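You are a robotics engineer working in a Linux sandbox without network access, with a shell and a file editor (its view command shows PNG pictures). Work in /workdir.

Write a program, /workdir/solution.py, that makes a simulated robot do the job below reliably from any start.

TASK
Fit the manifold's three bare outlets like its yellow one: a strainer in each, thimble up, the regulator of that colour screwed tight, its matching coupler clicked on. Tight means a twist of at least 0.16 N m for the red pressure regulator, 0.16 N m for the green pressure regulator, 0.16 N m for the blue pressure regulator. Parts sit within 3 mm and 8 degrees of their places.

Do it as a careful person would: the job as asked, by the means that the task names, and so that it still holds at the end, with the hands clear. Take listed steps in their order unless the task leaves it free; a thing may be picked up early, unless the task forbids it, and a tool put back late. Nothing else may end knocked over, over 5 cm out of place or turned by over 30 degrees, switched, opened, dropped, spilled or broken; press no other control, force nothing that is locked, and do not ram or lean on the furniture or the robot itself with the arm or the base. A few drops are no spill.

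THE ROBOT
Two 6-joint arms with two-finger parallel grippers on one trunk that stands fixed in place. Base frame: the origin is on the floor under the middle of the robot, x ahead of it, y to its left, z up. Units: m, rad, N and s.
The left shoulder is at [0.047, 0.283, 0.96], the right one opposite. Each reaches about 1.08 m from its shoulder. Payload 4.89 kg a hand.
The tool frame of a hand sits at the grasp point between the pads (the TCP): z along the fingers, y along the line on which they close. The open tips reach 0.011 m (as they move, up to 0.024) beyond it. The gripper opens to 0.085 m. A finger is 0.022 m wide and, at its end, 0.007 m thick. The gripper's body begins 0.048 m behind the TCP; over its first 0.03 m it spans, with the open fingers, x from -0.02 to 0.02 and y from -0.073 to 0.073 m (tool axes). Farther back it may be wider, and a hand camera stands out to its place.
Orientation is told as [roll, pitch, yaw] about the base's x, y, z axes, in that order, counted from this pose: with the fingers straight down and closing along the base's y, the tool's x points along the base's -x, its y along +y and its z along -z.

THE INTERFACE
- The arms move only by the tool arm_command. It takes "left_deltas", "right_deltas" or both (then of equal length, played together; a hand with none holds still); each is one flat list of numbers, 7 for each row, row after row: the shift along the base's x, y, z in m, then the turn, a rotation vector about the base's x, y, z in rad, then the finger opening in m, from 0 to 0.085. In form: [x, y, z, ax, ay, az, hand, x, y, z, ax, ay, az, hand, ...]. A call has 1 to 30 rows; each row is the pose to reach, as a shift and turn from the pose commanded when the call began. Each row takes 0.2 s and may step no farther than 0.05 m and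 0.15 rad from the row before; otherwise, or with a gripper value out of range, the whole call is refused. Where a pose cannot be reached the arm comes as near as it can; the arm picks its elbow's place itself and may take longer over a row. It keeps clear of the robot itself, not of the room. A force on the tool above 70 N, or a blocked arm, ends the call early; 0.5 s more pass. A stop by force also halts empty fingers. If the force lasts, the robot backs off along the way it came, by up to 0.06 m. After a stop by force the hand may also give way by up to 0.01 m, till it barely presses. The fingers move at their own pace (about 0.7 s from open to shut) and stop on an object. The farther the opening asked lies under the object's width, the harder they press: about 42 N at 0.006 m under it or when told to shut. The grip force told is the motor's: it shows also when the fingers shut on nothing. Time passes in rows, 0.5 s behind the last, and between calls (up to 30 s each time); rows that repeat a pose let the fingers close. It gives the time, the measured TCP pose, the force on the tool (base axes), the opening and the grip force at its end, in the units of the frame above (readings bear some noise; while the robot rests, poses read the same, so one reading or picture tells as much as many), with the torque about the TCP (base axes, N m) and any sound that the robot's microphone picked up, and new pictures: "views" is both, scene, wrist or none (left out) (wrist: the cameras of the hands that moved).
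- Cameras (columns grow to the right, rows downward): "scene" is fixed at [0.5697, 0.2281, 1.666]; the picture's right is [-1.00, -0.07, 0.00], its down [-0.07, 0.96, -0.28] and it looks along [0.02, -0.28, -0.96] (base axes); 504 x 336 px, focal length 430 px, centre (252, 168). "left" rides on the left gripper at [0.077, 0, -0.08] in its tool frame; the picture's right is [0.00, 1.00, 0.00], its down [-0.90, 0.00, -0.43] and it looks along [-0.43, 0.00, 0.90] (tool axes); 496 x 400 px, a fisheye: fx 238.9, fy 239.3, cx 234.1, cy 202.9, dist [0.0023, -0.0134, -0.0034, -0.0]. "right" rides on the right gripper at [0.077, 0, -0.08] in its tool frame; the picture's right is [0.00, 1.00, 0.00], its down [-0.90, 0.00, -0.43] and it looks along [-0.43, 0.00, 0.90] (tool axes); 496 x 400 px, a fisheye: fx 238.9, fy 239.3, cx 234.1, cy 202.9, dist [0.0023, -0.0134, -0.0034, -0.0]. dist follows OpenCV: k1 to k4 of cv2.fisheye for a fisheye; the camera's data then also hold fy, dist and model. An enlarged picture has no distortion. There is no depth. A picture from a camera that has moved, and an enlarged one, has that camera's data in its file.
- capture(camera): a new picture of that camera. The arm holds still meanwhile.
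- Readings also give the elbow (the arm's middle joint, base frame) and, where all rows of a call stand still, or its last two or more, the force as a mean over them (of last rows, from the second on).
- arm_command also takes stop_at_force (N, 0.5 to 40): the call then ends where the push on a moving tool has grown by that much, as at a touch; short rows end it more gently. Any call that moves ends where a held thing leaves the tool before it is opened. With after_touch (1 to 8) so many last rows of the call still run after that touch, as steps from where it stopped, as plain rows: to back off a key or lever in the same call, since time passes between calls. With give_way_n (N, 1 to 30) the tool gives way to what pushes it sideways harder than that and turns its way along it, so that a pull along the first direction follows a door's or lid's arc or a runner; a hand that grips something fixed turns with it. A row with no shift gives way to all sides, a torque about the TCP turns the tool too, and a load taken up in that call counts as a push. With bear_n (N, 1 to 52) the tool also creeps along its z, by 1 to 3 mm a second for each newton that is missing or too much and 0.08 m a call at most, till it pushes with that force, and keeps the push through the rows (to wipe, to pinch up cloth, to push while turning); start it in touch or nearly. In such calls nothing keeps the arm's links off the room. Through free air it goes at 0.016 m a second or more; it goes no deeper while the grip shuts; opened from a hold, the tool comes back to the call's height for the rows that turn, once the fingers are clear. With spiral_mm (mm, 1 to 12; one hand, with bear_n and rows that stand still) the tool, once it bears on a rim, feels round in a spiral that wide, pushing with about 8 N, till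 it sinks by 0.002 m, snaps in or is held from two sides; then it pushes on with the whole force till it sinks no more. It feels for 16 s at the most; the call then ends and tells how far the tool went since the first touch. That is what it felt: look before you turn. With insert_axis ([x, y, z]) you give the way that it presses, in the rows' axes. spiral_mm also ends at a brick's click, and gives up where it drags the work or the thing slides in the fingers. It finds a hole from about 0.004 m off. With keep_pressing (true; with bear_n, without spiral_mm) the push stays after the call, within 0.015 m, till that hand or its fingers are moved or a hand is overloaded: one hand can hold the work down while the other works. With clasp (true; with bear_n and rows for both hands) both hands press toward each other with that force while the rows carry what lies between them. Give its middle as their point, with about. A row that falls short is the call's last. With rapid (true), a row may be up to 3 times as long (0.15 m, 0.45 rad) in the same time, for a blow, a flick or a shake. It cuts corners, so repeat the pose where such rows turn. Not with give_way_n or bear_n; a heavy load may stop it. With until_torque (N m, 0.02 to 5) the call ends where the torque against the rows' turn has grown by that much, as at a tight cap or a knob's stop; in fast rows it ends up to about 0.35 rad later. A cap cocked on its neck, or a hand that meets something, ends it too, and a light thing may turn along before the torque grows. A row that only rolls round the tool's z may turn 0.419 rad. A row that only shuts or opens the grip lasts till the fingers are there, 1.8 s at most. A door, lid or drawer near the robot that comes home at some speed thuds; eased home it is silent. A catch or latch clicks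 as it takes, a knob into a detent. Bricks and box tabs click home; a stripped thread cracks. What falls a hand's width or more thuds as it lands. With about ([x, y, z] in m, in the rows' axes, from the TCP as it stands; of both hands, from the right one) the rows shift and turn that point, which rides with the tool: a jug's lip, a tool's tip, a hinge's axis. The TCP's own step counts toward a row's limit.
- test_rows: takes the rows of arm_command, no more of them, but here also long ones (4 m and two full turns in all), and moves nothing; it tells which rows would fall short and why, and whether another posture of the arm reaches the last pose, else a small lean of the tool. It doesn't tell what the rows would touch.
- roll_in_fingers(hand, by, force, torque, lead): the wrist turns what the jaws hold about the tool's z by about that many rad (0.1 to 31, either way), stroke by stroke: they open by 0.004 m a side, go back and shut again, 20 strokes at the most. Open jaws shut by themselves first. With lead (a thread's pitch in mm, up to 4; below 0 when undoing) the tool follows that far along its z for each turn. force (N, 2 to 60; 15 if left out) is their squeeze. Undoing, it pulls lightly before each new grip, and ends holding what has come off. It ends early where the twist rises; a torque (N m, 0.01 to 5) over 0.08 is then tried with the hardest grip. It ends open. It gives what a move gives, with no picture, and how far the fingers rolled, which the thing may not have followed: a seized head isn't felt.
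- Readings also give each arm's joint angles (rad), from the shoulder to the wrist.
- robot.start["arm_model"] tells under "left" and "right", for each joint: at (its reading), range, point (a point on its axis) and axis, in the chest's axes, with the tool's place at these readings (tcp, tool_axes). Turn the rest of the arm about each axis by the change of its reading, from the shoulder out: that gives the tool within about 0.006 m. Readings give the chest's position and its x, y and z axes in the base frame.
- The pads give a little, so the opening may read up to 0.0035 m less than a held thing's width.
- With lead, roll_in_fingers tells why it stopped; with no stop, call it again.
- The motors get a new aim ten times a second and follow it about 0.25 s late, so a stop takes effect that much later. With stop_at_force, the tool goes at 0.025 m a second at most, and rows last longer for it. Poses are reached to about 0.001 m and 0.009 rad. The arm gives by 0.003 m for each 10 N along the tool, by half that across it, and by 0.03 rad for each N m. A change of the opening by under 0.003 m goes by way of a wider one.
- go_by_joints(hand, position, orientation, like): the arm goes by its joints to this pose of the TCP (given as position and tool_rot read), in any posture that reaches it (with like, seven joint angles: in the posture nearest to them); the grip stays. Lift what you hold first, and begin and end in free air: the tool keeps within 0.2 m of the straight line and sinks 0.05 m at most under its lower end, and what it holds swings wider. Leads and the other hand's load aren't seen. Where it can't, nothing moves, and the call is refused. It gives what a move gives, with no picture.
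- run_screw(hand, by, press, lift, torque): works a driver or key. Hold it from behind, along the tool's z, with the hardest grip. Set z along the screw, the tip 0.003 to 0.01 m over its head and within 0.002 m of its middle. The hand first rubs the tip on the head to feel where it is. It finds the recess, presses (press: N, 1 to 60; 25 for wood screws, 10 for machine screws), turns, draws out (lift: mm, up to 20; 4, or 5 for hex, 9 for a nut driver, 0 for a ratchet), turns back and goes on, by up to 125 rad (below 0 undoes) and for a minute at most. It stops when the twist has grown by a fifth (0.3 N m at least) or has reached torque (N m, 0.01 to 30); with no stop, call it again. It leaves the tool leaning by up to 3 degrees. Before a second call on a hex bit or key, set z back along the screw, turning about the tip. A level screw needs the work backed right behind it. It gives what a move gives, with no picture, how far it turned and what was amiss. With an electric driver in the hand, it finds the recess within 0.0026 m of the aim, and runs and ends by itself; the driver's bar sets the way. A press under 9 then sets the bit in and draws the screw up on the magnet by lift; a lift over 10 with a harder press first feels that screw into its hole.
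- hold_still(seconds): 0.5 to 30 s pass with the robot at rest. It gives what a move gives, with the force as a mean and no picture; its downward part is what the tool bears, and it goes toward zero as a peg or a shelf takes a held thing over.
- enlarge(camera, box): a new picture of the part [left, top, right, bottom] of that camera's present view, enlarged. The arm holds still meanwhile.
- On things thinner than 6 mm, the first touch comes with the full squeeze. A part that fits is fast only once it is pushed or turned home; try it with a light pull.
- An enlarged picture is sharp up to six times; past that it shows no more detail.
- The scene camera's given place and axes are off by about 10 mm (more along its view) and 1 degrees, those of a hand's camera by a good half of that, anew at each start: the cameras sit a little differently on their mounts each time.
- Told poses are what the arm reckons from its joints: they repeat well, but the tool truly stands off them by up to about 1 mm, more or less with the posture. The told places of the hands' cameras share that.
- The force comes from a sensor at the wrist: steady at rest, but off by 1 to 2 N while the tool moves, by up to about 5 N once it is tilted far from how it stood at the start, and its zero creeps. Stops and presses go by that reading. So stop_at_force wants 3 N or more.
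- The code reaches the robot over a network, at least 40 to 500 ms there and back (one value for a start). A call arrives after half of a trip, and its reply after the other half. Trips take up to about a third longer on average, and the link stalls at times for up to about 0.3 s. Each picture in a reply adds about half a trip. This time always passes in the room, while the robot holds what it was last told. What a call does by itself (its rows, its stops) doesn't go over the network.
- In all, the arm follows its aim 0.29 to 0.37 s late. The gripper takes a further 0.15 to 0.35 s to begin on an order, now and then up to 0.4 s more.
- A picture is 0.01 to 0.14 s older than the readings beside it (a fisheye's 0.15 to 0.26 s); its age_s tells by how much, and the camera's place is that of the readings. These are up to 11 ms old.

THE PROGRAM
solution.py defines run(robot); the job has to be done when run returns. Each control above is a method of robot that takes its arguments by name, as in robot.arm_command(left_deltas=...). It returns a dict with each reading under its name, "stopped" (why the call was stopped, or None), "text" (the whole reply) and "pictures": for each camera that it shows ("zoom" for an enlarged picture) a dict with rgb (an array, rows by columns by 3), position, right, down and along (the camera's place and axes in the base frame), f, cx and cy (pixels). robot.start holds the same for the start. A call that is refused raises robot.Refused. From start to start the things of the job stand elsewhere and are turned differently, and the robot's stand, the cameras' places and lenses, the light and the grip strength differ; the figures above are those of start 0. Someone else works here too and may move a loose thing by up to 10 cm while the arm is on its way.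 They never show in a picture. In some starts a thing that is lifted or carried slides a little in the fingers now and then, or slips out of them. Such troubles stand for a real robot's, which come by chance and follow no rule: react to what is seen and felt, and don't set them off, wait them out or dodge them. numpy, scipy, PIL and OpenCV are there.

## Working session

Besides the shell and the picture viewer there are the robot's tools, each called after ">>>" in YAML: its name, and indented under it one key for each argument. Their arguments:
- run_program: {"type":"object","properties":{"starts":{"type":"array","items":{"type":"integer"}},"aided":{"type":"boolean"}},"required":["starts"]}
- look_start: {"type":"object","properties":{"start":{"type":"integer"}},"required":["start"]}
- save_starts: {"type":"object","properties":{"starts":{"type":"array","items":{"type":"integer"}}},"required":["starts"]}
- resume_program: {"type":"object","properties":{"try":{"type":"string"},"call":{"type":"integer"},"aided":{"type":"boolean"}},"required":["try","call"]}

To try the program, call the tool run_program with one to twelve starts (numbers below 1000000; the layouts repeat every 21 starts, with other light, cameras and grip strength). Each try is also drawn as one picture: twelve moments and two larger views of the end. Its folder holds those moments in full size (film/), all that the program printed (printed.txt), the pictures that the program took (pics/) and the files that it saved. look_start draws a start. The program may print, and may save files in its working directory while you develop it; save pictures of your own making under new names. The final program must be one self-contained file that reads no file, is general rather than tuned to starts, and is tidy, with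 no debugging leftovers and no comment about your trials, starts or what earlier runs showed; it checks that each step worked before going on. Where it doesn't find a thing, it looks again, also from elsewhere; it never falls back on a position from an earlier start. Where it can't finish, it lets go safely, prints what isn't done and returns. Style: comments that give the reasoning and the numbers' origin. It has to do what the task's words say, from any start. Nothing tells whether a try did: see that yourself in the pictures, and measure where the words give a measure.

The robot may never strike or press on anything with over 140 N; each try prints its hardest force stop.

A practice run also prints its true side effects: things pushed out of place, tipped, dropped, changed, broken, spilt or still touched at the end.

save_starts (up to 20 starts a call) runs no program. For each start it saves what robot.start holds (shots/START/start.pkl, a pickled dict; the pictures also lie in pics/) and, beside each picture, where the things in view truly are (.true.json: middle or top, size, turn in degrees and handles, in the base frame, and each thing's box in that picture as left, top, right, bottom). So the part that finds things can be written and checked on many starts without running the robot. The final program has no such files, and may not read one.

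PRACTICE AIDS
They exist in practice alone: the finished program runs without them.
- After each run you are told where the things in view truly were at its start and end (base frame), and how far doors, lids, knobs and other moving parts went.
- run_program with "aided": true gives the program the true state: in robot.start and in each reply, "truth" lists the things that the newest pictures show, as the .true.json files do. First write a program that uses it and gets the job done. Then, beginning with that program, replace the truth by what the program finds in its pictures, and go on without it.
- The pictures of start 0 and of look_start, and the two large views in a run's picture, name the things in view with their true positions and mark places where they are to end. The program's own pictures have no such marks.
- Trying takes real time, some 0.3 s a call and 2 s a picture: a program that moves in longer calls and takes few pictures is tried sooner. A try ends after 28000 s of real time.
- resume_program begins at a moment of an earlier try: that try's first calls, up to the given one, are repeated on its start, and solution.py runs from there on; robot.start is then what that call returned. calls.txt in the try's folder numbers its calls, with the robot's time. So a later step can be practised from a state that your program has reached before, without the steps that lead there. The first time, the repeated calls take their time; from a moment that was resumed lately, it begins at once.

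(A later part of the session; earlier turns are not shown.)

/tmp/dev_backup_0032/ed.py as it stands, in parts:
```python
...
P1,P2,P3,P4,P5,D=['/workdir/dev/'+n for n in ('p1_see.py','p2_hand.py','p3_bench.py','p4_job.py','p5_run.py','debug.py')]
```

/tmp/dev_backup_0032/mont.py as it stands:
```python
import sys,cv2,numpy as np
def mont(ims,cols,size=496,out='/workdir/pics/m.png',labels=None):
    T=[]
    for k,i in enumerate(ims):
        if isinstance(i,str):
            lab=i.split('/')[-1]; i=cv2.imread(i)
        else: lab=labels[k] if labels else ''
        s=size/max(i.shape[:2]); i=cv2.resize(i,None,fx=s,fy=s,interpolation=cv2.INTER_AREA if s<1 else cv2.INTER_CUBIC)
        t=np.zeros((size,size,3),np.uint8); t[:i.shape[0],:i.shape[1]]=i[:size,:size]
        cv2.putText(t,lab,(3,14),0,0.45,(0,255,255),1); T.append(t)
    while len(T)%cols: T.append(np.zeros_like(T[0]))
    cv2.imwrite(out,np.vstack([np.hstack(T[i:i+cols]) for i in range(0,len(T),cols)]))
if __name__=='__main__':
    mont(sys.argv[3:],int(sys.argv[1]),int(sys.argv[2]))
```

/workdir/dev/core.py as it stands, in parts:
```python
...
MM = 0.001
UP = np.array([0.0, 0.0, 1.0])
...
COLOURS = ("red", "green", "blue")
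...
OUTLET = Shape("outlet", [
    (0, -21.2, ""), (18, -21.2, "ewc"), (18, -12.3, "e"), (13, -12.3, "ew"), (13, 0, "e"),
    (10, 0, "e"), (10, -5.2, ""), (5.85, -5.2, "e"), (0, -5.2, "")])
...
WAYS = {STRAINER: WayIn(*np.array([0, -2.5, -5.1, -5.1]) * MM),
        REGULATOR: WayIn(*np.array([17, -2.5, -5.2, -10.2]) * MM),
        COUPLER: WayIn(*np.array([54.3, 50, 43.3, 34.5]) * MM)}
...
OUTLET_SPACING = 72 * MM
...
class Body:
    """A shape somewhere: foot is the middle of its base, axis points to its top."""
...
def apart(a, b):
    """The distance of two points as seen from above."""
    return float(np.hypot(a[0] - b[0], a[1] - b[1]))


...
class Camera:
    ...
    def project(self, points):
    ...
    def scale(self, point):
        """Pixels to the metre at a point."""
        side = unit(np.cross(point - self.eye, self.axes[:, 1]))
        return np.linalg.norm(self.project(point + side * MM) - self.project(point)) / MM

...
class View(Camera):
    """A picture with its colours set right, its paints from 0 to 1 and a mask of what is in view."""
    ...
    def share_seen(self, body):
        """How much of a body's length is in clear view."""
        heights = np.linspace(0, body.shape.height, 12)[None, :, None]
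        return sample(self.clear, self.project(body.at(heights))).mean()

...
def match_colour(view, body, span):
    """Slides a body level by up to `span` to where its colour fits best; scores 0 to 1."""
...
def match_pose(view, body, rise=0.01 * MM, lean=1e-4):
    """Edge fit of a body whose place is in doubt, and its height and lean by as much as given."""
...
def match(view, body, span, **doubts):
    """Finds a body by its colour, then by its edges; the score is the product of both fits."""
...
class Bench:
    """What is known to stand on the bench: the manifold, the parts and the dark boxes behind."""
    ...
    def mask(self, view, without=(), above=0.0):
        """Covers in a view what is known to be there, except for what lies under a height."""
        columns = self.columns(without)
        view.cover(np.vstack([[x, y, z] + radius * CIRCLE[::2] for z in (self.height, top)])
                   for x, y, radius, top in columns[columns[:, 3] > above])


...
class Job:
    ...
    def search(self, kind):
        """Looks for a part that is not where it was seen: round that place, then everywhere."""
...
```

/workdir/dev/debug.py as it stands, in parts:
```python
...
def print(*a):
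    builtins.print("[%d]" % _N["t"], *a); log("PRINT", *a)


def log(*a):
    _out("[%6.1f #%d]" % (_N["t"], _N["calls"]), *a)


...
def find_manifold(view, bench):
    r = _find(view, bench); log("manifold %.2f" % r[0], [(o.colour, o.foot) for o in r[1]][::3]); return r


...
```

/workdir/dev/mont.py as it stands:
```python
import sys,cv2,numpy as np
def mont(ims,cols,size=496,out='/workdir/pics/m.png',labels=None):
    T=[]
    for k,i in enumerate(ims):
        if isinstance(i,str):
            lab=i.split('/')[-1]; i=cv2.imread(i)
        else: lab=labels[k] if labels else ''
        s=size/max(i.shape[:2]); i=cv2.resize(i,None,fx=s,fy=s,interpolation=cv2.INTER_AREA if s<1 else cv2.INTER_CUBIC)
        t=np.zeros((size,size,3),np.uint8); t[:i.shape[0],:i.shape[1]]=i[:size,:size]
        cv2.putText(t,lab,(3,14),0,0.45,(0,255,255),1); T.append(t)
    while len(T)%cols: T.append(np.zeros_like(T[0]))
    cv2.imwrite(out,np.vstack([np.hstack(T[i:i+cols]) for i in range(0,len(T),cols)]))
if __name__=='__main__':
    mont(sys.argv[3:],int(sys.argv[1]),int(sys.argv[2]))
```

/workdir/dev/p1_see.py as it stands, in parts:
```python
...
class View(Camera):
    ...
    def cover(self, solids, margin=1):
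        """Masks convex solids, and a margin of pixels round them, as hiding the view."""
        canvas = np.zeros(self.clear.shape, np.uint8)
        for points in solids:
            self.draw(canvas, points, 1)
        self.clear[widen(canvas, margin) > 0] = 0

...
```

View /workdir/pics/m.png

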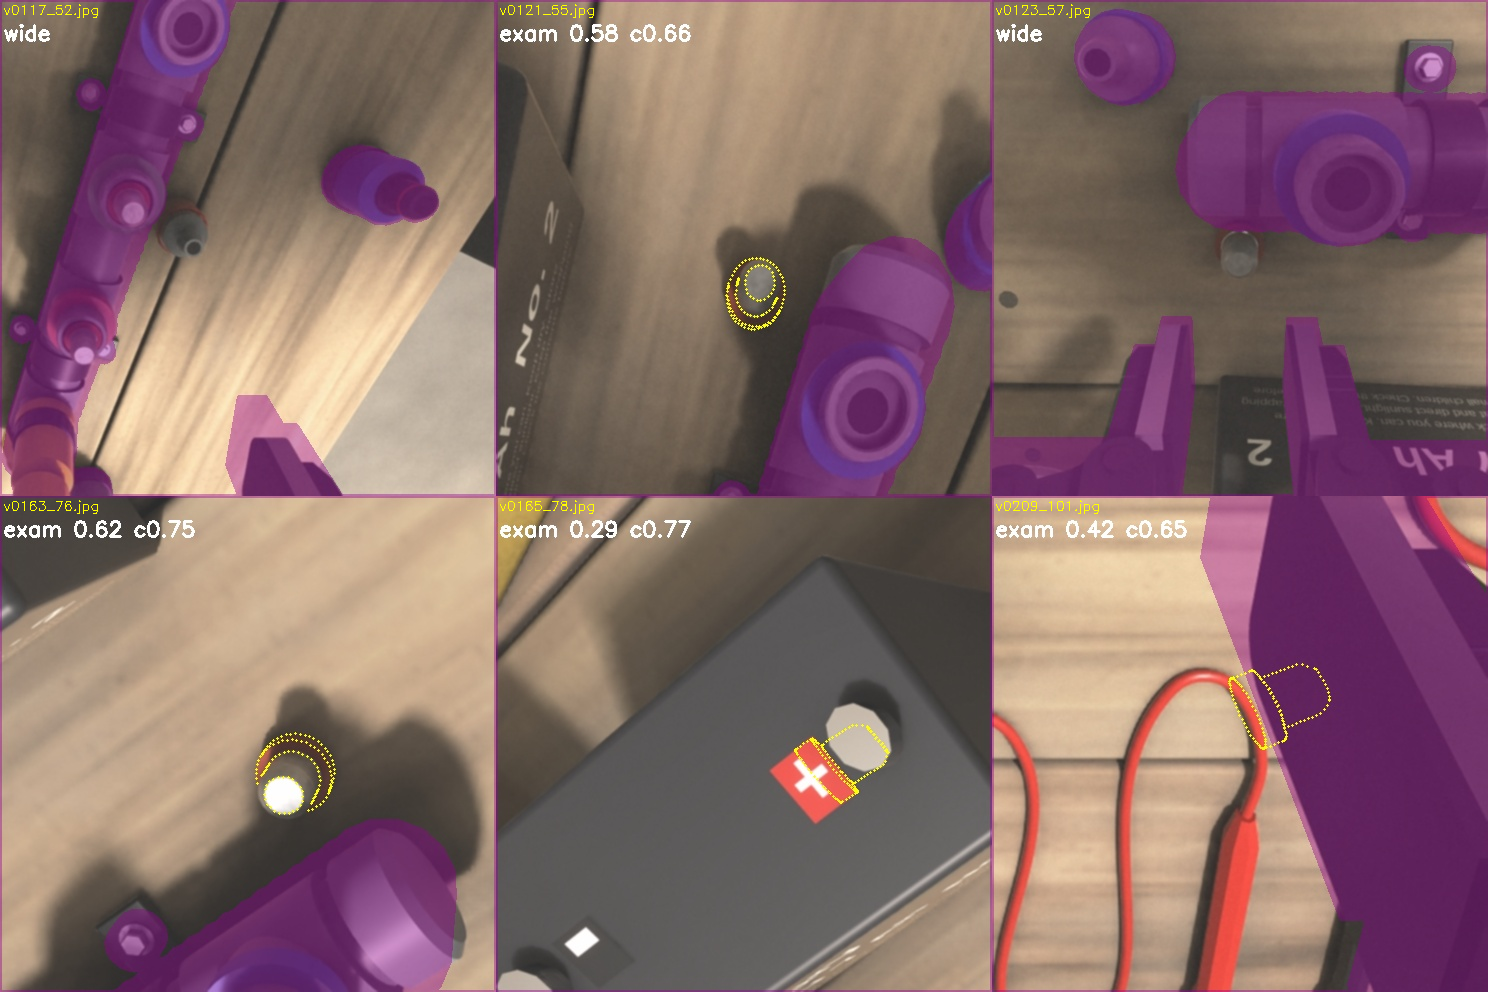

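```bash
cd /workdir; cat dev/t9.py | head -60; ls dev; cat runs/027_start41/pics/124_zoom.json 2>/dev/null | head -c 600; ls runs/027_start41/pics | sed -n 60,75p
```

```text
import re,sys,json,pickle,glob
from PIL import Image
from core import *
import core
np.set_printoptions(suppress=True,precision=1)
V=lambda s:np.array(s.replace(',',' ').split(),float)
SH={s.name:s for s in WAYS}
res={}
def B(view,part,lean=1e-4,ratio=0.2):
    best=replace(part,score=0.3)
    for slide in np.array([0,3,6,9,12])*MM:
        best=max(best,match(view,replace(part,foot=part.foot-slide*UP),8*MM,rise=1.5*MM,lean=lean),key=lambda s:s.score)
        if best.score>SURE_MATCH: break
    h=part.shape.paint_height
    sight,back=unit(best.at(h)-view.eye),part.at(h)-best.at(h)
    foot=best.foot+sight*(back[:2]@sight[:2])/(sight[:2]@sight[:2]+ratio**2)
    foot[2]=min(foot[2],part.foot[2])
    return replace(best,foot=foot)
def D(view,part):
    side=unit(np.cross(UP,view.eye-part.foot)); best=replace(part,score=0.3)
    for slide in np.arange(0,13,2)*MM:
        best=max(best,match_edges(view,lambda x:replace(part,foot=part.foot-(slide+x[0])*UP+x[1]*side),[2*MM,MM]),key=lambda s:s.score)
    foot=best.foot.copy(); foot[2]=min(foot[2],part.foot[2])
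    return replace(best,foot=foot)
VAR=dict(D=D)
for run in sys.argv[1:]:
    st=pickle.load(open(f'/workdir/runs/{run}/state.pkl','rb'))
    num={}; k=0; pics=sorted(glob.glob(f'/workdir/runs/{run}/pics/*.png'))
    for l in open(f'/workdir/runs/{run}/calls.txt'):
        if 'enlarge' in l or 'capture' in l:
            k+=1; num[int(re.match(r'\D*(\d+)',l)[1])]=k
    L=open(f'/workdir/runs/{run}/log.txt').readlines(); ins=None
    for i,l in enumerate(L):
        m=re.search(r"== insert \['(\w+)', '(\w+)', (?:np.float64\()?([-\d.e]+)",l)
        if m:
            h=re.search(r"held \[([^\]]*)\] \[([^\]]*)\] w ([\d.]+)",L[i-1]); ins=m if h else None; continue
        m=re.search(r"check_load pic (\d+) (\w+) (\w+) ",l)
        if m and ins:
            side,yaw=ins[1],float(ins[3]); ins=None
            f=pics[2+num[int(m[1])]]
            p=json.load(open(f[:-3]+'json')); p={k:np.array(v) if isinstance(v,list) else v for k,v in p.items()}
            p['rgb']=np.array(Image.open(f).convert('RGB'))
            mount,bias,gains=st['hands'][side]
            l0=json.load(open(f'/workdir/runs/{run}/pics/000_{side}.json'))
            s0=pickle.load(open('/workdir/shots/%s/start.pkl'%run.split('start')[1],'rb'))
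            class R: start=s0
            hand=Hand(R,side); pos0,ax0=hand.lens_at
            C0=np.column_stack([hand.lens[k] for k in ('right','down','along')]); C1=np.column_stack([p[k] for k in ('right','down','along')])
            carry=Rotation.from_matrix(C1@C0.T).as_matrix()
            axes=carry@ax0; pos=p['position']-carry@(hand.lens['position']-pos0)
            hand.reply={f'{side}_position':pos,f'{side}_tool_rot':Rotation.from_matrix(axes@DOWN).as_euler('xyz'),f'{side}_width':float(h[3])}
            hand.mount,hand.bias,hand.gains=mount,bias,gains
            hand.held=Body(SH[m[3]],m[2],V(h[1])*MM,unit(V(h[2]))); before=hand.held.foot
            hand.zoom=lambda *a:hand.view(p)
            old=V(re.search(r"held \[([^\]]*)\]",L[i+1])[1])
            rim=re.search(r"close pic \d+ \w+ \w+ \[([^\]]*)\]",L[i+2])
            go=next((x for x in L[i:i+12] if 'let go at' in x or 'spiral' in x or 'TROUBLE' in x),'')
            if 'let go at' not in go or not rim or 'put_down' in L[i-2]: continue
            z=V(re.search(r"\[([^\]]*)\] ax",go[14:])[1])[2]
            true=old[2]-before[2]*1000+(z-(st['middle'][2]+WAYS[SH[m[3]]].rest)*1000)
base.py
base2.py
build.sh
core.py
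debug.py
ed.py
exp_drop.py
fit0.py
grip.py
ins.py
ins2.py
ins3.py
ins4.py
lay.pkl
lay.py
lg.sh
mont.py
off.py
p1_see.py
p2_hand.py
p3_bench.py
p4_job.py
p5_run.py
sum.py
t1.py
t2.py
t3.py
t4.py
t5.py
t6.py
t7.py
t8.py
t9.py
x_out.npy
{"position": [0.4757, 0.4494, 1.0147], "right": [-0.0029, 1.0, 0.0059], "down": [0.9018, 0.0, 0.4321], "along": [0.4321, 0.0065, -0.9018], "f": 379.3, "cx": 249.5, "cy": 495.6, "age_s": 0.218}043_zoom.png
048_right.json
048_right.png
049_zoom.json
049_zoom.png
051_zoom.json
051_zoom.png
054_zoom.json
054_zoom.png
056_zoom.json
056_zoom.png
059_zoom.json
059_zoom.png
061_zoom.json
061_zoom.png
064_right.json
```

```bash
cd /workdir; cat > dev/ex1.py <<'EOF'
import re,glob,numpy as np
rows=[]
for f in sorted(glob.glob('/workdir/runs/0[12]*/log.txt')):
    run=f.split('/')[-2]
    if int(run[:3])<17: continue
    for l in open(f):
        m=re.search(r'exam pic (\d+) (\w+) (\w+) \[([^\]]*)\] ax(\[[^\]]*\])? s([\d.]+) c([\d.]+)',l)
        if m:
            p=np.array(m.group(4).split(),float)
            rows.append((run,int(m.group(1)),m.group(2),m.group(3),p,m.group(5) is not None,float(m.group(6)),float(m.group(7))))
print(len(rows))
print('lying >0.36')
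for r in rows:
    if r[5] and r[6]>0.36: print(r[:4],r[4][:2],r[6:])
print('standing 0.33..0.55')
for r in rows:
    if not r[5] and 0.33<r[6]<0.55: print(r[:4],r[4][:2],r[6:])
EOF
python3 dev/ex1.py
```

```text
813
lying >0.36
('023_start16', 104, 'red', 'strainer') [688.9 254.4] (0.58, 0.94)
('023_start17', 99, 'red', 'strainer') [661.3 120.8] (0.66, 0.94)
('023_start6', 86, 'red', 'strainer') [ 710.  -159.2] (0.62, 0.94)
('023_start8', 246, 'red', 'regulator') [700.  175.7] (0.76, 0.94)
('023_start8', 247, 'blue', 'regulator') [756.2 -41.8] (0.58, 0.94)
('024_start16', 99, 'red', 'strainer') [733.7 118.3] (0.73, 0.92)
('024_start16', 114, 'red', 'strainer') [665.8 -26.8] (0.6, 0.88)
('024_start16', 195, 'red', 'strainer') [932.  459.6] (0.37, 0.66)
('024_start16', 366, 'green', 'regulator') [643.6   5.5] (0.72, 0.96)
('024_start16', 542, 'red', 'strainer') [922.4 446.1] (0.37, 0.73)
('024_start16', 543, 'red', 'coupler') [933.7 406.9] (0.58, 0.92)
('024_start17', 331, 'red', 'strainer') [874.3 347.2] (0.39, 0.75)
('024_start17', 383, 'red', 'strainer') [942.2 381.2] (0.4, 0.71)
('024_start17', 428, 'red', 'strainer') [873.4 347.6] (0.38, 0.75)
('024_start6', 71, 'red', 'strainer') [ 724.7 -222.7] (0.57, 0.85)
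('024_start6', 88, 'red', 'strainer') [ 746.9 -163.8] (0.71, 0.92)
('024_start6', 123, 'red', 'strainer') [674.  -69.1] (0.61, 0.93)
('024_start6', 173, 'red', 'strainer') [674.5 -68.2] (0.65, 0.93)
('024_start6', 202, 'red', 'strainer') [ 689.2 -126. ] (0.62, 0.94)
('024_start6', 218, 'red', 'strainer') [671.2 -50.5] (0.62, 0.9)
('024_start6', 433, 'blue', 'regulator') [ 794.6 -167.4] (0.75, 0.95)
('024_start6', 513, 'green', 'coupler') [ 745.8 -351.4] (0.46, 0.93)
('024_start6', 558, 'green', 'coupler') [ 674.5 -109.1] (0.66, 0.97)
('024_start6', 601, 'red', 'coupler') [899.   95.8] (0.62, 0.94)
('024_start8', 90, 'red', 'strainer') [644.3  53.6] (0.69, 0.94)
('024_start8', 124, 'red', 'strainer') [674.4  -4.1] (0.64, 0.92)
('024_start8', 238, 'red', 'regulator') [704.2 -81.9] (0.7, 0.94)
('024_start8', 383, 'green', 'regulator') [642.9 520.1] (0.71, 0.95)
('024_start8', 709, 'blue', 'coupler') [ 856.3 -133. ] (0.68, 0.95)
('024_start8', 710, 'red', 'strainer') [871.8  92.4] (0.61, 0.86)
('024_start8', 724, 'blue', 'coupler') [ 849.5 -135.4] (0.68, 0.96)
('024_start8', 737, 'blue', 'coupler') [ 842.9 -134.9] (0.48, 0.94)
('024_start8', 753, 'blue', 'coupler') [672.3  55.5] (0.65, 0.95)
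('025_start14', 396, 'blue', 'coupler') [ 972.8 -196.2] (0.67, 0.93)
('025_start14', 412, 'blue', 'coupler') [725.4 -80.3] (0.55, 0.95)
('026_start31', 259, 'red', 'strainer') [851.8 307.8] (0.37, 0.72)
('026_start31', 346, 'red', 'strainer') [849.1 360.5] (0.44, 0.75)
('026_start31', 384, 'red', 'strainer') [852.1 429.3] (0.39, 0.77)
('027_start41', 209, 'red', 'strainer') [781.9 401.6] (0.42, 0.65)
('027_start48', 91, 'blue', 'coupler') [ 734.3 -189.7] (0.41, 0.91)
standing 0.33..0.55
('022_start11', 26, 'green', 'regulator') [826.2 166.3] (0.39, 0.82)
('024_start6', 363, 'red', 'regulator') [ 651.9 -168.1] (0.46, 0.64)
('025_start27', 22, 'red', 'regulator') [ 658.6 -172.9] (0.43, 0.8)
('026_start25', 57, 'green', 'coupler') [761.9 -68.5] (0.51, 0.61)
('027_start36', 31, 'red', 'strainer') [ 906.6 -223. ] (0.52, 0.7)
('027_start41', 173, 'red', 'strainer') [614.7 -46. ] (0.53, 0.66)
('027_start46', 368, 'green', 'coupler') [762.3 -68.5] (0.52, 0.73)
```

```bash
cd /workdir/dev; cat > t10.py <<'EOF'
import re,sys,json,pickle,glob,os
from PIL import Image
from core import *
from multiprocessing import Pool
SH={s.name:s for s in WAYS}
V=lambda s:np.array(s.replace(',',' ').split(),float)
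def load(run):
    st=pickle.load(open(f'/workdir/runs/{run}/state.pkl','rb'))
    num={}; k=0; pics=sorted(glob.glob(f'/workdir/runs/{run}/pics/*.png'))
    for l in open(f'/workdir/runs/{run}/calls.txt'):
        if 'enlarge' in l or 'capture' in l:
            k+=1; num[int(re.match(r'\D*(\d+)',l)[1])]=k
    s0=pickle.load(open('/workdir/shots/%s/start.pkl'%run.split('start')[1],'rb'))
    class R: start=s0
    def view(call,side,width=0.085):
        f=pics[2+num[call]]
        p=json.load(open(f[:-3]+'json')); p={k:np.array(v) if isinstance(v,list) else v for k,v in p.items()}
        p['rgb']=np.array(Image.open(f).convert('RGB'))
        mount,bias,gains=st['hands'][side]
        return View(dict(p,position=p['position']-bias),mount,gains),f
    return st,num,view
def one(run):
    st,num,getview=load(run)
    b=Bench([Body(OUTLET,c,st['middle']+(n-1.5)*OUTLET_SPACING*st['along'],UP) for n,c in enumerate(("yellow",)+COLOURS)])
    L=open(f'/workdir/runs/{run}/log.txt').readlines()
    parts=[]
    for l in L:
        m=re.search(r'exam pic (\d+) (\w+) (\w+) \[([^\]]*)\] ax s([\d.]+)',l)
        if m and float(m[5])>0.5:
            p=Body(SH[m[3]],m[2],V(m[4])*MM,UP)
            if not any(apart(q.foot,p.foot)<0.01 for q in parts): parts.append(p)
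    wides=sorted(int(os.path.basename(f)[1:5]) for f in glob.glob(f'/workdir/runs/{run}/v*.jpg'))
    out=[]; gone=[]; prev=0
    for i,l in enumerate(L):
        m=re.search(r"#(\d+)\] look (left|right)",l)
        if m:
            n=int(m[1])
            # the wide picture is the last one before its examinations
            ex={int(x) for x in re.findall(r'exam pic (\d+)',''.join(L[max(0,i-12):i]))}
            while n in ex: n-=1
            if n not in num: continue
            view,f=getview(n,m[2]); clear=view.clear.copy()
            b.loose=[p for p in parts if p not in gone]
            for p in parts:
                if apart(p.foot,view.eye)>1.4*(view.eye[2]-p.foot[2]): continue
                view.clear=clear.copy(); b.mask(view,[p])
                if view.share_seen(p)>0.9:
                    out.append((run,n,p.colour,p.shape.name,p not in gone,match_colour(view,p,4*MM).score,match_pose(view,p).score,view.scale(p.foot)*MM,f))
        m=re.search(r"== pick \['\w+ \w+ \[([^\]]*)\]",l)
        if m: cur=V(m[1])*MM
        if re.search(r"\]    held",l) and 'check_load' not in L[i-1]:
            gone+=[p for p in parts if apart(p.foot,cur)<0.01]
    return out
if __name__=='__main__':
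    runs=[os.path.basename(r) for r in sorted(glob.glob('/workdir/runs/02[567]_*'))]
    with Pool(6) as P: res=sum(P.map(one,runs),[])
    pickle.dump(res,open('t10.pkl','wb'))
    for pres in (True,False):
        a=np.array([r[5:7] for r in res if r[4]==pres]); print(pres,len(a),np.percentile(a,[0,1,5,50,95,99,100],axis=0).T.round(2))
    for r in res:
        if (r[4] and (r[5]<0.5 or r[6]<0.5)) or (not r[4] and (r[6]>0.35 or r[5]>0.3)): print(r[:5],np.round(r[5:8],2))
EOF
nproc; OMP_NUM_THREADS=1 python3 t10.py
```

```text
2
True 1337 [[0.   0.   0.   0.87 0.94 0.95 0.96]
 [0.02 0.06 0.16 0.75 0.85 0.9  1.  ]]
False 304 [[0.   0.   0.   0.   0.   0.   0.01]
 [0.   0.01 0.02 0.12 0.27 0.32 0.47]]
('025_start14', 48, 'blue', 'coupler', True) [0.   0.07 1.53]
('025_start14', 51, 'blue', 'regulator', True) [0.   0.15 1.67]
('025_start14', 263, 'blue', 'regulator', True) [0.   0.16 2.34]
('025_start14', 269, 'blue', 'regulator', True) [0.   0.14 2.6 ]
('025_start14', 333, 'blue', 'coupler', True) [0.   0.02 3.07]
('025_start14', 394, 'blue', 'regulator', True) [0.26 0.25 1.37]
('025_start14', 394, 'blue', 'coupler', True) [0.   0.03 2.09]
('025_start14', 411, 'blue', 'coupler', True) [0.5  0.28 1.24]
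('025_start14', 413, 'blue', 'coupler', True) [0.5  0.18 1.89]
('025_start14', 415, 'blue', 'coupler', True) [0.31 0.13 2.35]
('025_start19', 76, 'red', 'coupler', True) [0.51 0.29 2.26]
('025_start20', 48, 'blue', 'regulator', True) [0.   0.22 1.35]
('025_start20', 52, 'red', 'strainer', True) [0.4  0.75 1.77]
('025_start20', 52, 'blue', 'regulator', True) [0.   0.19 2.04]
('025_start20', 157, 'blue', 'regulator', True) [0.   0.14 2.52]
('025_start20', 226, 'blue', 'regulator', True) [0.   0.12 2.88]
('025_start23', 19, 'red', 'strainer', True) [0.   0.05 1.68]
('025_start23', 28, 'red', 'strainer', True) [0.   0.07 1.75]
('025_start23', 55, 'blue', 'regulator', True) [0.   0.1  1.54]
('025_start23', 61, 'red', 'strainer', True) [0.   0.18 2.4 ]
('025_start23', 119, 'blue', 'regulator', True) [0.   0.25 1.66]
('025_start23', 125, 'red', 'strainer', True) [0.   0.12 1.61]
('025_start23', 125, 'blue', 'regulator', True) [0.   0.14 1.73]
('025_start23', 129, 'red', 'strainer', True) [0.   0.07 1.61]
('025_start23', 133, 'red', 'strainer', True) [0.  0.1 2.3]
('025_start23', 156, 'blue', 'regulator', True) [0.   0.12 2.12]
('025_start23', 373, 'red', 'strainer', True) [0.   0.2  1.37]
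('025_start23', 482, 'red', 'strainer', True) [0.   0.06 2.32]
('025_start27', 37, 'red', 'strainer', True) [0.66 0.37 2.2 ]
('025_start27', 60, 'red', 'strainer', True) [0.73 0.41 2.3 ]
('025_start27', 75, 'green', 'regulator', True) [0.62 0.42 2.28]
('025_start37', 61, 'red', 'strainer', True) [0.   0.02 2.1 ]
('025_start37', 164, 'blue', 'coupler', True) [0.77 0.4  2.31]
('025_start38', 110, 'green', 'regulator', True) [0.73 0.45 1.8 ]
('026_start22', 28, 'green', 'regulator', True) [0.   0.16 1.63]
('026_start22', 49, 'green', 'regulator', True) [0.   0.14 1.55]
('026_start22', 91, 'red', 'strainer', True) [0.76 0.47 2.5 ]
('026_start22', 110, 'green', 'regulator', True) [0.   0.04 2.51]
('026_start22', 235, 'green', 'regulator', True) [0.   0.15 2.44]
('026_start23', 55, 'blue', 'regulator', True) [0.   0.13 1.54]
('026_start23', 61, 'red', 'strainer', True) [0.83 0.49 2.16]
('026_start23', 203, 'blue', 'regulator', True) [0.   0.16 2.12]
('026_start24', 19, 'red', 'regulator', True) [0.   0.19 1.61]
('026_start24', 166, 'red', 'regulator', True) [0.   0.13 2.46]
('026_start24', 172, 'blue', 'regulator', True) [0.27 0.13 2.44]
('026_start24', 230, 'red', 'regulator', True) [0.   0.13 2.32]
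('026_start25', 19, 'red', 'strainer', True) [0.   0.34 1.51]
('026_start25', 55, 'red', 'strainer', True) [0.   0.32 1.32]
('026_start25', 56, 'red', 'strainer', True) [0.   0.21 2.  ]
('026_start25', 59, 'red', 'strainer', True) [0.   0.13 2.64]
('026_start25', 67, 'red', 'strainer', True) [0.   0.13 2.55]
('026_start25', 98, 'red', 'strainer', True) [0.   0.14 2.69]
('026_start25', 304, 'red', 'strainer', True) [0.   0.14 2.22]
('026_start26', 60, 'red', 'strainer', True) [0.7  0.38 2.28]
('026_start26', 308, 'blue', 'coupler', True) [0.   0.12 2.18]
('026_start28', 57, 'red', 'strainer', True) [0.   0.1  1.52]
('026_start31', 28, 'red', 'strainer', True) [0.   0.11 1.28]
('026_start31', 31, 'red', 'strainer', True) [0.   0.05 1.95]
('026_start31', 35, 'red', 'strainer', True) [0.   0.09 1.25]
('026_start31', 36, 'red', 'strainer', True) [0.   0.04 1.91]
('026_start31', 75, 'red', 'strainer', True) [0.   0.02 3.2 ]
('026_start31', 83, 'red', 'strainer', True) [0.   0.27 2.48]
('026_start31', 88, 'red', 'strainer', True) [0.   0.06 2.37]
('026_start31', 102, 'red', 'strainer', True) [0.   0.23 2.49]
('026_start31', 283, 'red', 'strainer', True) [0.   0.12 1.65]
('026_start31', 311, 'red', 'strainer', True) [0.   0.16 1.95]
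('026_start31', 312, 'red', 'strainer', True) [0.   0.08 1.57]
('026_start31', 312, 'red', 'strainer', False) [0.   0.39 1.4 ]
('026_start31', 337, 'red', 'strainer', True) [0.   0.19 1.72]
('026_start31', 371, 'red', 'strainer', True) [0.   0.14 1.65]
('026_start31', 401, 'red', 'strainer', True) [0.   0.09 1.94]
('026_start31', 402, 'red', 'strainer', True) [0.   0.14 1.58]
('026_start31', 427, 'red', 'strainer', True) [0.   0.15 1.72]
('026_start32', 19, 'green', 'coupler', True) [0.   0.11 1.4 ]
('026_start32', 24, 'green', 'coupler', True) [0.   0.06 2.12]
('026_start32', 30, 'green', 'coupler', True) [0.   0.12 1.55]
('026_start32', 59, 'green', 'coupler', True) [0.   0.1  2.32]
('026_start32', 170, 'green', 'coupler', True) [0.   0.04 3.09]
('026_start32', 311, 'green', 'coupler', True) [0.   0.08 2.49]
('026_start32', 359, 'green', 'coupler', True) [0.   0.09 2.52]
('026_start33', 34, 'red', 'strainer', True) [0.   0.1  1.52]
('026_start33', 43, 'red', 'strainer', True) [0.   0.13 1.54]
('026_start33', 46, 'red', 'strainer', True) [0.   0.2  2.33]
('027_start36', 30, 'red', 'strainer', True) [0.48 0.57 1.2 ]
('027_start36', 49, 'red', 'coupler', True) [0.   0.05 1.26]
('027_start36', 53, 'red', 'coupler', True) [0.   0.05 1.92]
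('027_start36', 392, 'red', 'coupler', True) [0.   0.03 2.73]
('027_start39', 75, 'blue', 'coupler', True) [0.64 0.47 2.19]
('027_start40', 51, 'red', 'strainer', True) [0.   0.26 1.26]
('027_start40', 53, 'red', 'strainer', True) [0.   0.2  1.94]
('027_start40', 57, 'red', 'strainer', True) [0.   0.17 1.25]
('027_start40', 58, 'red', 'strainer', True) [0.   0.19 1.92]
('027_start40', 60, 'red', 'strainer', True) [0.   0.18 2.5 ]
('027_start40', 60, 'red', 'strainer', True) [0.32 0.2  3.08]
('027_start40', 65, 'red', 'coupler', True) [0.16 0.16 2.22]
('027_start40', 98, 'red', 'strainer', True) [0.   0.31 1.23]
('027_start40', 100, 'red', 'strainer', True) [0.   0.23 1.89]
('027_start40', 102, 'red', 'regulator', True) [0.62 0.48 2.29]
('027_start40', 102, 'red', 'strainer', True) [0.   0.25 2.78]
('027_start40', 182, 'red', 'strainer', True) [0.   0.22 2.33]
('027_start40', 236, 'green', 'regulator', True) [0.48 0.43 2.46]
('027_start41', 100, 'red', 'strainer', True) [0.24 0.76 1.74]
('027_start41', 117, 'red', 'coupler', True) [0.29 0.68 1.74]
('027_start41', 118, 'red', 'coupler', True) [0.3  0.67 1.59]
('027_start41', 123, 'red', 'strainer', True) [0.36 0.68 2.56]
('027_start41', 128, 'red', 'strainer', True) [0.01 0.75 1.25]
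('027_start41', 130, 'red', 'strainer', True) [0.39 0.8  1.88]
('027_start41', 135, 'red', 'strainer', True) [0.24 0.74 1.74]
('027_start41', 164, 'red', 'strainer', True) [0.37 0.67 1.38]
('027_start41', 169, 'red', 'coupler', True) [0.29 0.68 1.74]
('027_start41', 170, 'red', 'coupler', True) [0.28 0.7  1.6 ]
('027_start41', 175, 'red', 'strainer', True) [0.36 0.71 2.55]
('027_start41', 180, 'red', 'strainer', True) [0.05 0.8  1.25]
('027_start41', 182, 'red', 'strainer', True) [0.44 0.78 1.88]
('027_start41', 186, 'red', 'strainer', True) [0.06 0.67 1.25]
('027_start41', 187, 'red', 'strainer', True) [0.41 0.73 1.88]
('027_start41', 192, 'red', 'strainer', True) [0.22 0.77 1.75]
('027_start44', 19, 'blue', 'regulator', True) [0.   0.09 1.53]
('027_start44', 19, 'blue', 'coupler', True) [0.   0.18 1.5 ]
('027_start44', 55, 'blue', 'coupler', True) [0.   0.28 1.38]
('027_start44', 57, 'blue', 'coupler', True) [0.   0.23 2.07]
('027_start44', 75, 'blue', 'regulator', True) [0.   0.08 2.57]
('027_start44', 242, 'green', 'coupler', True) [0.74 0.4  2.17]
('027_start44', 331, 'blue', 'coupler', True) [0.   0.19 2.18]
('027_start45', 235, 'blue', 'regulator', True) [0.35 0.2  2.44]
('027_start46', 19, 'blue', 'coupler', True) [0.44 0.77 1.56]
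('027_start46', 340, 'red', 'strainer', False) [0.   0.47 1.43]
('027_start46', 341, 'green', 'coupler', True) [0.36 0.6  1.75]
('027_start47', 298, 'blue', 'coupler', True) [0.   0.25 2.18]
('027_start48', 28, 'blue', 'regulator', True) [0.   0.23 1.36]
('027_start48', 32, 'blue', 'regulator', True) [0.   0.13 2.07]
('027_start48', 60, 'blue', 'regulator', True) [0.   0.19 2.33]
('027_start48', 76, 'green', 'regulator', True) [0.66 0.46 2.28]
('027_start48', 168, 'blue', 'regulator', True) [0.   0.03 2.98]
('027_start48', 226, 'blue', 'regulator', True) [0.   0.14 2.44]
('027_start49', 19, 'red', 'strainer', True) [0.   0.13 1.9 ]
('027_start49', 30, 'red', 'strainer', True) [0.   0.13 1.61]
('027_start49', 74, 'red', 'strainer', True) [0.   0.08 2.7 ]
('027_start49', 99, 'red', 'strainer', True) [0.   0.07 2.64]
('027_start49', 294, 'red', 'strainer', True) [0.   0.07 2.98]
```

```bash
cd /workdir/dev; cat > t11.py <<'EOF'
from t10 import *
from mont import mont
st,num,gv=load('027_start41')
ims=[];labs=[]
for call,side in ((100,'right'),(117,'left'),(123,'left'),(128,'right')):
    v,f=gv(call,side)
    r,g,b=cv2.split(v.rgb+6)
    A=(r-g)/(r+g); B=(r-2*g+b)/(r+2*g+b)
    ims+=[np.clip(v.rgb[:,:,::-1]*1.6,0,255).astype(np.uint8),cv2.cvtColor(np.clip((A-0.05)/0.2*255,0,255).astype(np.uint8),cv2.COLOR_GRAY2BGR),cv2.cvtColor(np.clip(B/0.1*255,0,255).astype(np.uint8),cv2.COLOR_GRAY2BGR)]
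    labs+=[str(call),'A','B']
    for p in ([614.4,-45.8,725],[533,70,735]):
        u=v.project(np.array(p)*MM).astype(int)
        if (u>20).all() and (u<v.size-20).all():
            w=(slice(u[1]-20,u[1]+20),slice(u[0]-20,u[0]+20))
            k=np.argsort(A[w].ravel())[-40:]
            print(call,p,v.rgb[w].reshape(-1,3)[k].mean(0).round(),A[w].ravel()[k].mean().round(3),B[w].ravel()[k].mean().round(3))
    print('  wood A',np.percentile(A,[50,90,99]).round(3),'B',np.percentile(B,[50,90,99]).round(3))
mont(ims,6,330,labels=labs)
EOF
python3 t11.py
```

```text
100 [614.4, -45.8, 725] [74. 52. 48.] 0.16 0.074
  wood A [0.063 0.074 0.078] B [-0.002  0.004  0.032]
117 [533, 70, 735] [92. 63. 58.] 0.175 0.082
  wood A [0.062 0.078 0.137] B [-0.002  0.004  0.06 ]
123 [614.4, -45.8, 725] [84. 57. 53.] 0.171 0.078
  wood A [0.054 0.068 0.075] B [-0.001  0.005  0.034]
128 [614.4, -45.8, 725] [79. 60. 56.] 0.126 0.053
128 [533, 70, 735] [183.  91.  80.] 0.323 0.174
  wood A [0.065 0.076 0.279] B [-0.003  0.004  0.141]
```

View /workdir/pics/m.png

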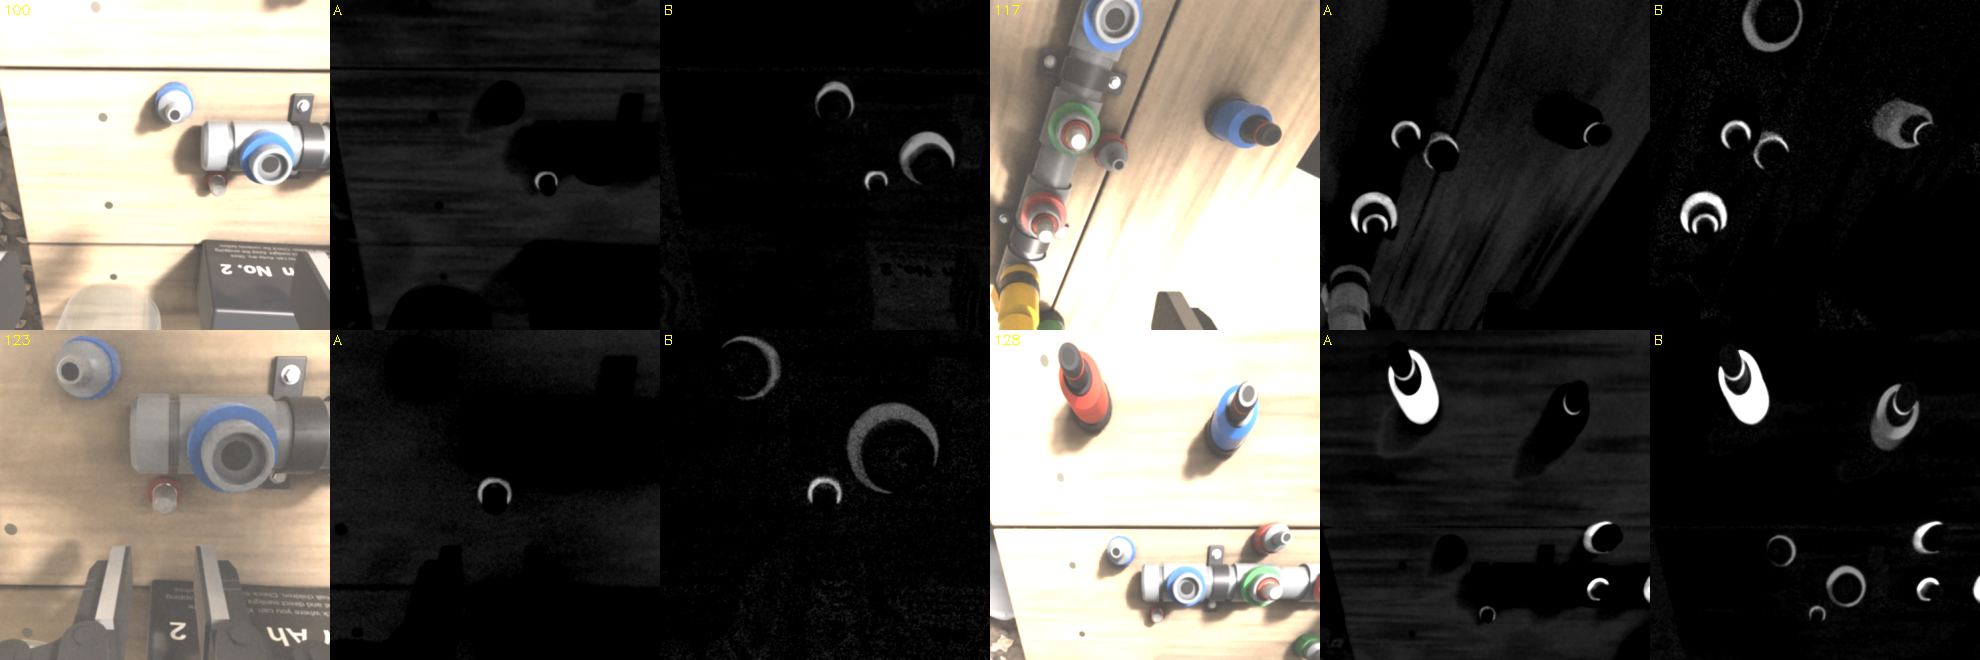

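```bash
cd /workdir/dev; cat > t12.py <<'EOF'
import t10,core
from t10 import *
def excess(high, low, start, full):
    return np.clip(((high - low) / (high + low) - start) / (full - start), 0, 1)
def variants(view):
    r,g,b=cv2.split(view.rgb+6); m=(r+b)/2; old=dict(view.paint)
    return [old,
      dict(old,red=excess(m,g,0.02,0.07)*excess(r,g,0.05,0.10),green=excess(g,m,0.02,0.07)*excess(g,r,-0.04,0.0),blue=excess(b,r,0.05,0.15)),
      dict(old,red=excess(m,g,0.03,0.08)*excess(r,g,0.05,0.10),green=excess(g,m,0.03,0.09)*excess(g,r,-0.04,0.0),blue=excess(b,r,0.04,0.12)),
      dict(old,red=excess(m,g,0.015,0.05)*excess(r,g,0.05,0.10),green=excess(g,m,0.015,0.05)*excess(g,r,-0.04,0.0),blue=excess(b,r,0.03,0.10))]
_mc=core.match_colour
stray={}
def mc(view,p,span):
    if not hasattr(view,'vs'): view.vs=variants(view)
    out=[]
    for v in view.vs:
        view.paint=v; out.append(_mc(view,p,span).score)
    view.paint=view.vs[0]
    class S: score=out
    return S
t10.match_colour=mc
if __name__=='__main__':
    runs=[os.path.basename(r) for r in sorted(glob.glob('/workdir/runs/02[567]_*'))]
    with Pool(2) as P: res=sum(P.map(t10.one,runs),[])
    for c in COLOURS:
      for sh in SH:
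        a=np.array([r[5] for r in res if r[4] and r[6]>0.55 and r[2]==c and r[3]==sh])
        if len(a): print(c,sh,len(a),'\n',np.percentile(a,[0,1,5,25,50],axis=0).T.round(2))
    a=np.array([r[5] for r in res if not r[4]]); print('absent',a.max(0))
EOF
time OMP_NUM_THREADS=1 python3 t12.py
```

```text
red strainer 395 
 [[0.01 0.23 0.57 0.76 0.83]
 [0.61 0.72 0.8  0.87 0.9 ]
 [0.56 0.64 0.79 0.86 0.89]
 [0.66 0.75 0.81 0.85 0.88]]
red regulator 103 
 [[0.81 0.86 0.9  0.92 0.93]
 [0.83 0.84 0.85 0.89 0.9 ]
 [0.84 0.86 0.87 0.9  0.91]
 [0.81 0.81 0.83 0.86 0.88]]
red coupler 164 
 [[0.28 0.29 0.7  0.85 0.9 ]
 [0.71 0.75 0.83 0.89 0.91]
 [0.66 0.67 0.84 0.89 0.92]
 [0.74 0.76 0.81 0.86 0.89]]
green regulator 116 
 [[0.86 0.87 0.88 0.9  0.92]
 [0.86 0.87 0.89 0.91 0.93]
 [0.89 0.89 0.9  0.92 0.93]
 [0.85 0.85 0.87 0.9  0.92]]
green coupler 149 
 [[0.36 0.57 0.69 0.83 0.88]
 [0.49 0.64 0.78 0.89 0.91]
 [0.42 0.61 0.77 0.88 0.91]
 [0.53 0.65 0.78 0.87 0.9 ]]
blue regulator 119 
 [[0.73 0.77 0.82 0.84 0.88]
 [0.8  0.81 0.84 0.87 0.9 ]
 [0.84 0.84 0.86 0.89 0.91]
 [0.85 0.86 0.86 0.89 0.91]]
blue coupler 163 
 [[0.44 0.52 0.6  0.73 0.83]
 [0.54 0.63 0.67 0.79 0.86]
 [0.61 0.68 0.72 0.82 0.87]
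 [0.66 0.7  0.74 0.83 0.88]]
absent [0.01153211 0.08609735 0.05425304 0.12032874]
real	0m56.842s
user	1m47.170s
sys	0m0.531s
```

```bash
cd /workdir/dev; grep -l find_manifold t*.py; cat ed.py; for f in $(grep -l find_manifold t*.py | tail -1); do cat $f; done; ls ../shots/0; python3 -c "
import json;print(json.dumps(json.load(open('/workdir/shots/0/pics/000_scene.true.json')))[:900])"
```

```text
t5.py
def sub(p, old, new):
    s=open(p).read()
    assert s.count(old)==1, (p, s.count(old), old[:70])
    open(p,'w').write(s.replace(old,new))
def between(p, a, b, new):
    s=open(p).read()
    assert s.count(a)==1, (p, s.count(a), a[:70])
    i=s.index(a); j=s.index(b,i+1) if b else len(s)
    open(p,'w').write(s[:i]+new+s[j:])
P1,P2,P3,P4,P5,D=['/workdir/dev/'+n for n in ('p1_see.py','p2_hand.py','p3_bench.py','p4_job.py','p5_run.py','debug.py')]
from p1_see import *
import pickle,time
np.set_printoptions(suppress=True,linewidth=170,precision=3)
res={}
t=time.time()
for s in range(61):
    d=pickle.load(open(f'../shots/{s}/start.pkl','rb'))
    res[s]=[find_manifold(View(d['pictures'][c]),0.72) for c in ('scene','left','right')]
print(time.time()-t)
for l in range(21):
    best=[max(res[s],key=lambda r:r[0]) for s in range(l,61,21)]
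    ref=np.median([b[1][2].foot[:2] for b in best],axis=0)
    out=[]
    for s in range(l,61,21):
        out.append(' '.join('%.2f%s'%(r[0],'' if r[1] and apart(r[1][2].foot,ref)<0.04 and [o.colour for o in r[1]][1:]==list(COLOURS) else '!') for r in res[s]))
    print(l,ref,np.round(np.degrees([b[2] for b in best])),' | '.join(out))
pics
start.pkl
{"time_s": 0.0, "things": [{"name": "thimble strainer", "centre": [0.686, 0.245, 0.731], "size": [0.019, 0.019, 0.022], "yaw": 5.0, "tilt": 0, "foot_top_z": [0.72, 0.742], "box": [192, 302, 201, 312]}, {"name": "thimble strainer", "centre": [0.742, 0.016, 0.731], "size": [0.019, 0.019, 0.022], "yaw": -27.0, "tilt": 0, "foot_top_z": [0.72, 0.742], "box": [179, 195, 188, 203]}, {"name": "thimble strainer", "centre": [0.605, 0.152, 0.731], "size": [0.019, 0.019, 0.022], "yaw": -29.0, "tilt": 0, "foot_top_z": [0.72, 0.742], "box": [234, 261, 243, 270]}, {"name": "red pressure regulator", "centre": [0.617, -0.134, 0.752], "size": [0.035, 0.035, 0.064], "yaw": -59.0, "tilt": 0, "foot_top_z": [0.72, 0.785], "box": [236, 128, 251, 148]}, {"name": "red hose coupler", "centre": [0.691, 0.169, 0.744], "size": [0.028, 0.028, 0.049], "yaw": 37.0, "tilt": 0, "foot_top_z": [0.72, 0.769], "box": [190, 2
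```

```bash
cd /workdir/dev; git init -q . 2>/dev/null; git add p*.py debug.py 2>/dev/null; git -c user.name=a -c user.email=a@b commit -qm "state after 027" 2>/dev/null; cat > t5.py <<'EOF'
from p1_see import *
import pickle,time
res={}
for s in range(61):
    d=pickle.load(open(f'../shots/{s}/start.pkl','rb'))
    res[s]=[find_manifold(View(d['pictures'][c]),0.72) for c in ('scene','left','right')]
good=[];bad=[];first=0
for l in range(21):
    best=[max(res[s],key=lambda r:r[0]) for s in range(l,61,21)]
    ref=np.median([b[1][2].foot[:2] for b in best],axis=0)
    for s in range(l,61,21):
        ok=[bool(r[1]) and apart(r[1][2].foot,ref)<0.04 and [o.colour for o in r[1]][1:]==list(COLOURS) for r in res[s]]
        for o,r in zip(ok,res[s]): (good if o else bad).append(r[0])
        first+=any(o and r[0]>0.1 for o,r in zip(ok,res[s]))
print('found in',first,'good',len(good),np.percentile(good,[0,5,25,50]).round(2),'bad top',np.sort(bad)[-6:].round(2))
EOF
python3 t5.py
python3 - <<'EOF'
from ed import *
between(P1,'        r, g, b = cv2.split(self.rgb + 6)       # the 6','    def cover(self','''        r, g, b = cv2.split(self.rgb + 6)       # the 6 keeps the grain of black from counting
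        between = (r + b) / 2                   # is the green of both wood and grey, to within 2 %

        def excess(high, low, start, full):
            return np.clip(((high - low) / (high + low) - start) / (full - start), 0, 1)

        # Each ramp starts past what wood and grey reach and ends at the paint in shadow.
        self.paint = {"red": excess(between, g, 0.02, 0.07) * excess(r, g, 0.05, 0.10),
                      "green": excess(g, between, 0.02, 0.07) * excess(g, r, -0.04, 0.0),
                      "blue": excess(b, r, 0.045, 0.13),
                      "yellow": excess(g, b, 0.19, 0.32) * (1 - excess(r, g, 0.16, 0.24)) * (r > g)}

''')
EOF
python3 t5.py
```

```text
found in 55 good 134 [0.   0.01 0.39 0.68] bad top [0.   0.01 0.01 0.02 0.03 0.09]
found in 57 good 133 [0.   0.07 0.62 0.77] bad top [0.03 0.03 0.06 0.09 0.16 0.54]
```

```bash
cd /workdir/dev; cat >> t5.py <<'EOF'
from mont import mont
ims=[];labs=[]
for l in range(21):
    best=[max(res[s],key=lambda r:r[0]) for s in range(l,61,21)]
    ref=np.median([b[1][2].foot[:2] for b in best],axis=0)
    for s in range(l,61,21):
        for c,r in zip(('scene','left','right'),res[s]):
            if r[0]>0.055 and not(apart(r[1][2].foot,ref)<0.04 and [o.colour for o in r[1]][1:]==list(COLOURS)):
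                print(s,c,r[0],ref,[(o.colour,o.foot[:2].round(3)) for o in r[1]])
                d=pickle.load(open(f'../shots/{s}/start.pkl','rb')); v=View(d['pictures'][c])
                im=np.clip(v.rgb[:,:,::-1],0,255).astype(np.uint8).copy()
                for o in r[1]: cv2.circle(im,tuple(v.project(o.foot).astype(int).tolist()),6,(0,255,255),1)
                ims+=[im,(np.dstack([v.paint[k] for k in ('blue','green','red')])*255).astype(np.uint8)]; labs+=[f'{s} {c} {r[0]:.2f}','']
if ims: mont(ims,4,480,labels=labs)
EOF
python3 t5.py
```

```text
found in 57 good 133 [0.   0.07 0.62 0.77] bad top [0.03 0.03 0.06 0.09 0.16 0.54]
23 left 0.06131986156105995 [ 0.92753638 -0.03980265] [('yellow', array([0.932, 0.124])), ('blue', array([0.884, 0.178])), ('green', array([0.836, 0.231])), ('red', array([0.787, 0.285]))]
44 left 0.08556856215000153 [ 0.92753638 -0.03980265] [('yellow', array([0.932, 0.12 ])), ('blue', array([0.882, 0.172])), ('green', array([0.833, 0.224])), ('red', array([0.783, 0.277]))]
3 scene 0.5366017818450928 [ 0.716 -0.1  ] [('yellow', array([0.748, 0.068])), ('red', array([ 0.748, -0.004])), ('green', array([ 0.748, -0.076])), ('blue', array([ 0.748, -0.148]))]
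56 left 0.15891067683696747 [ 0.87246362 -0.01180265] [('yellow', array([0.84, 0.16])), ('red', array([0.866, 0.093])), ('green', array([0.892, 0.026])), ('blue', array([ 0.917, -0.042]))]
```

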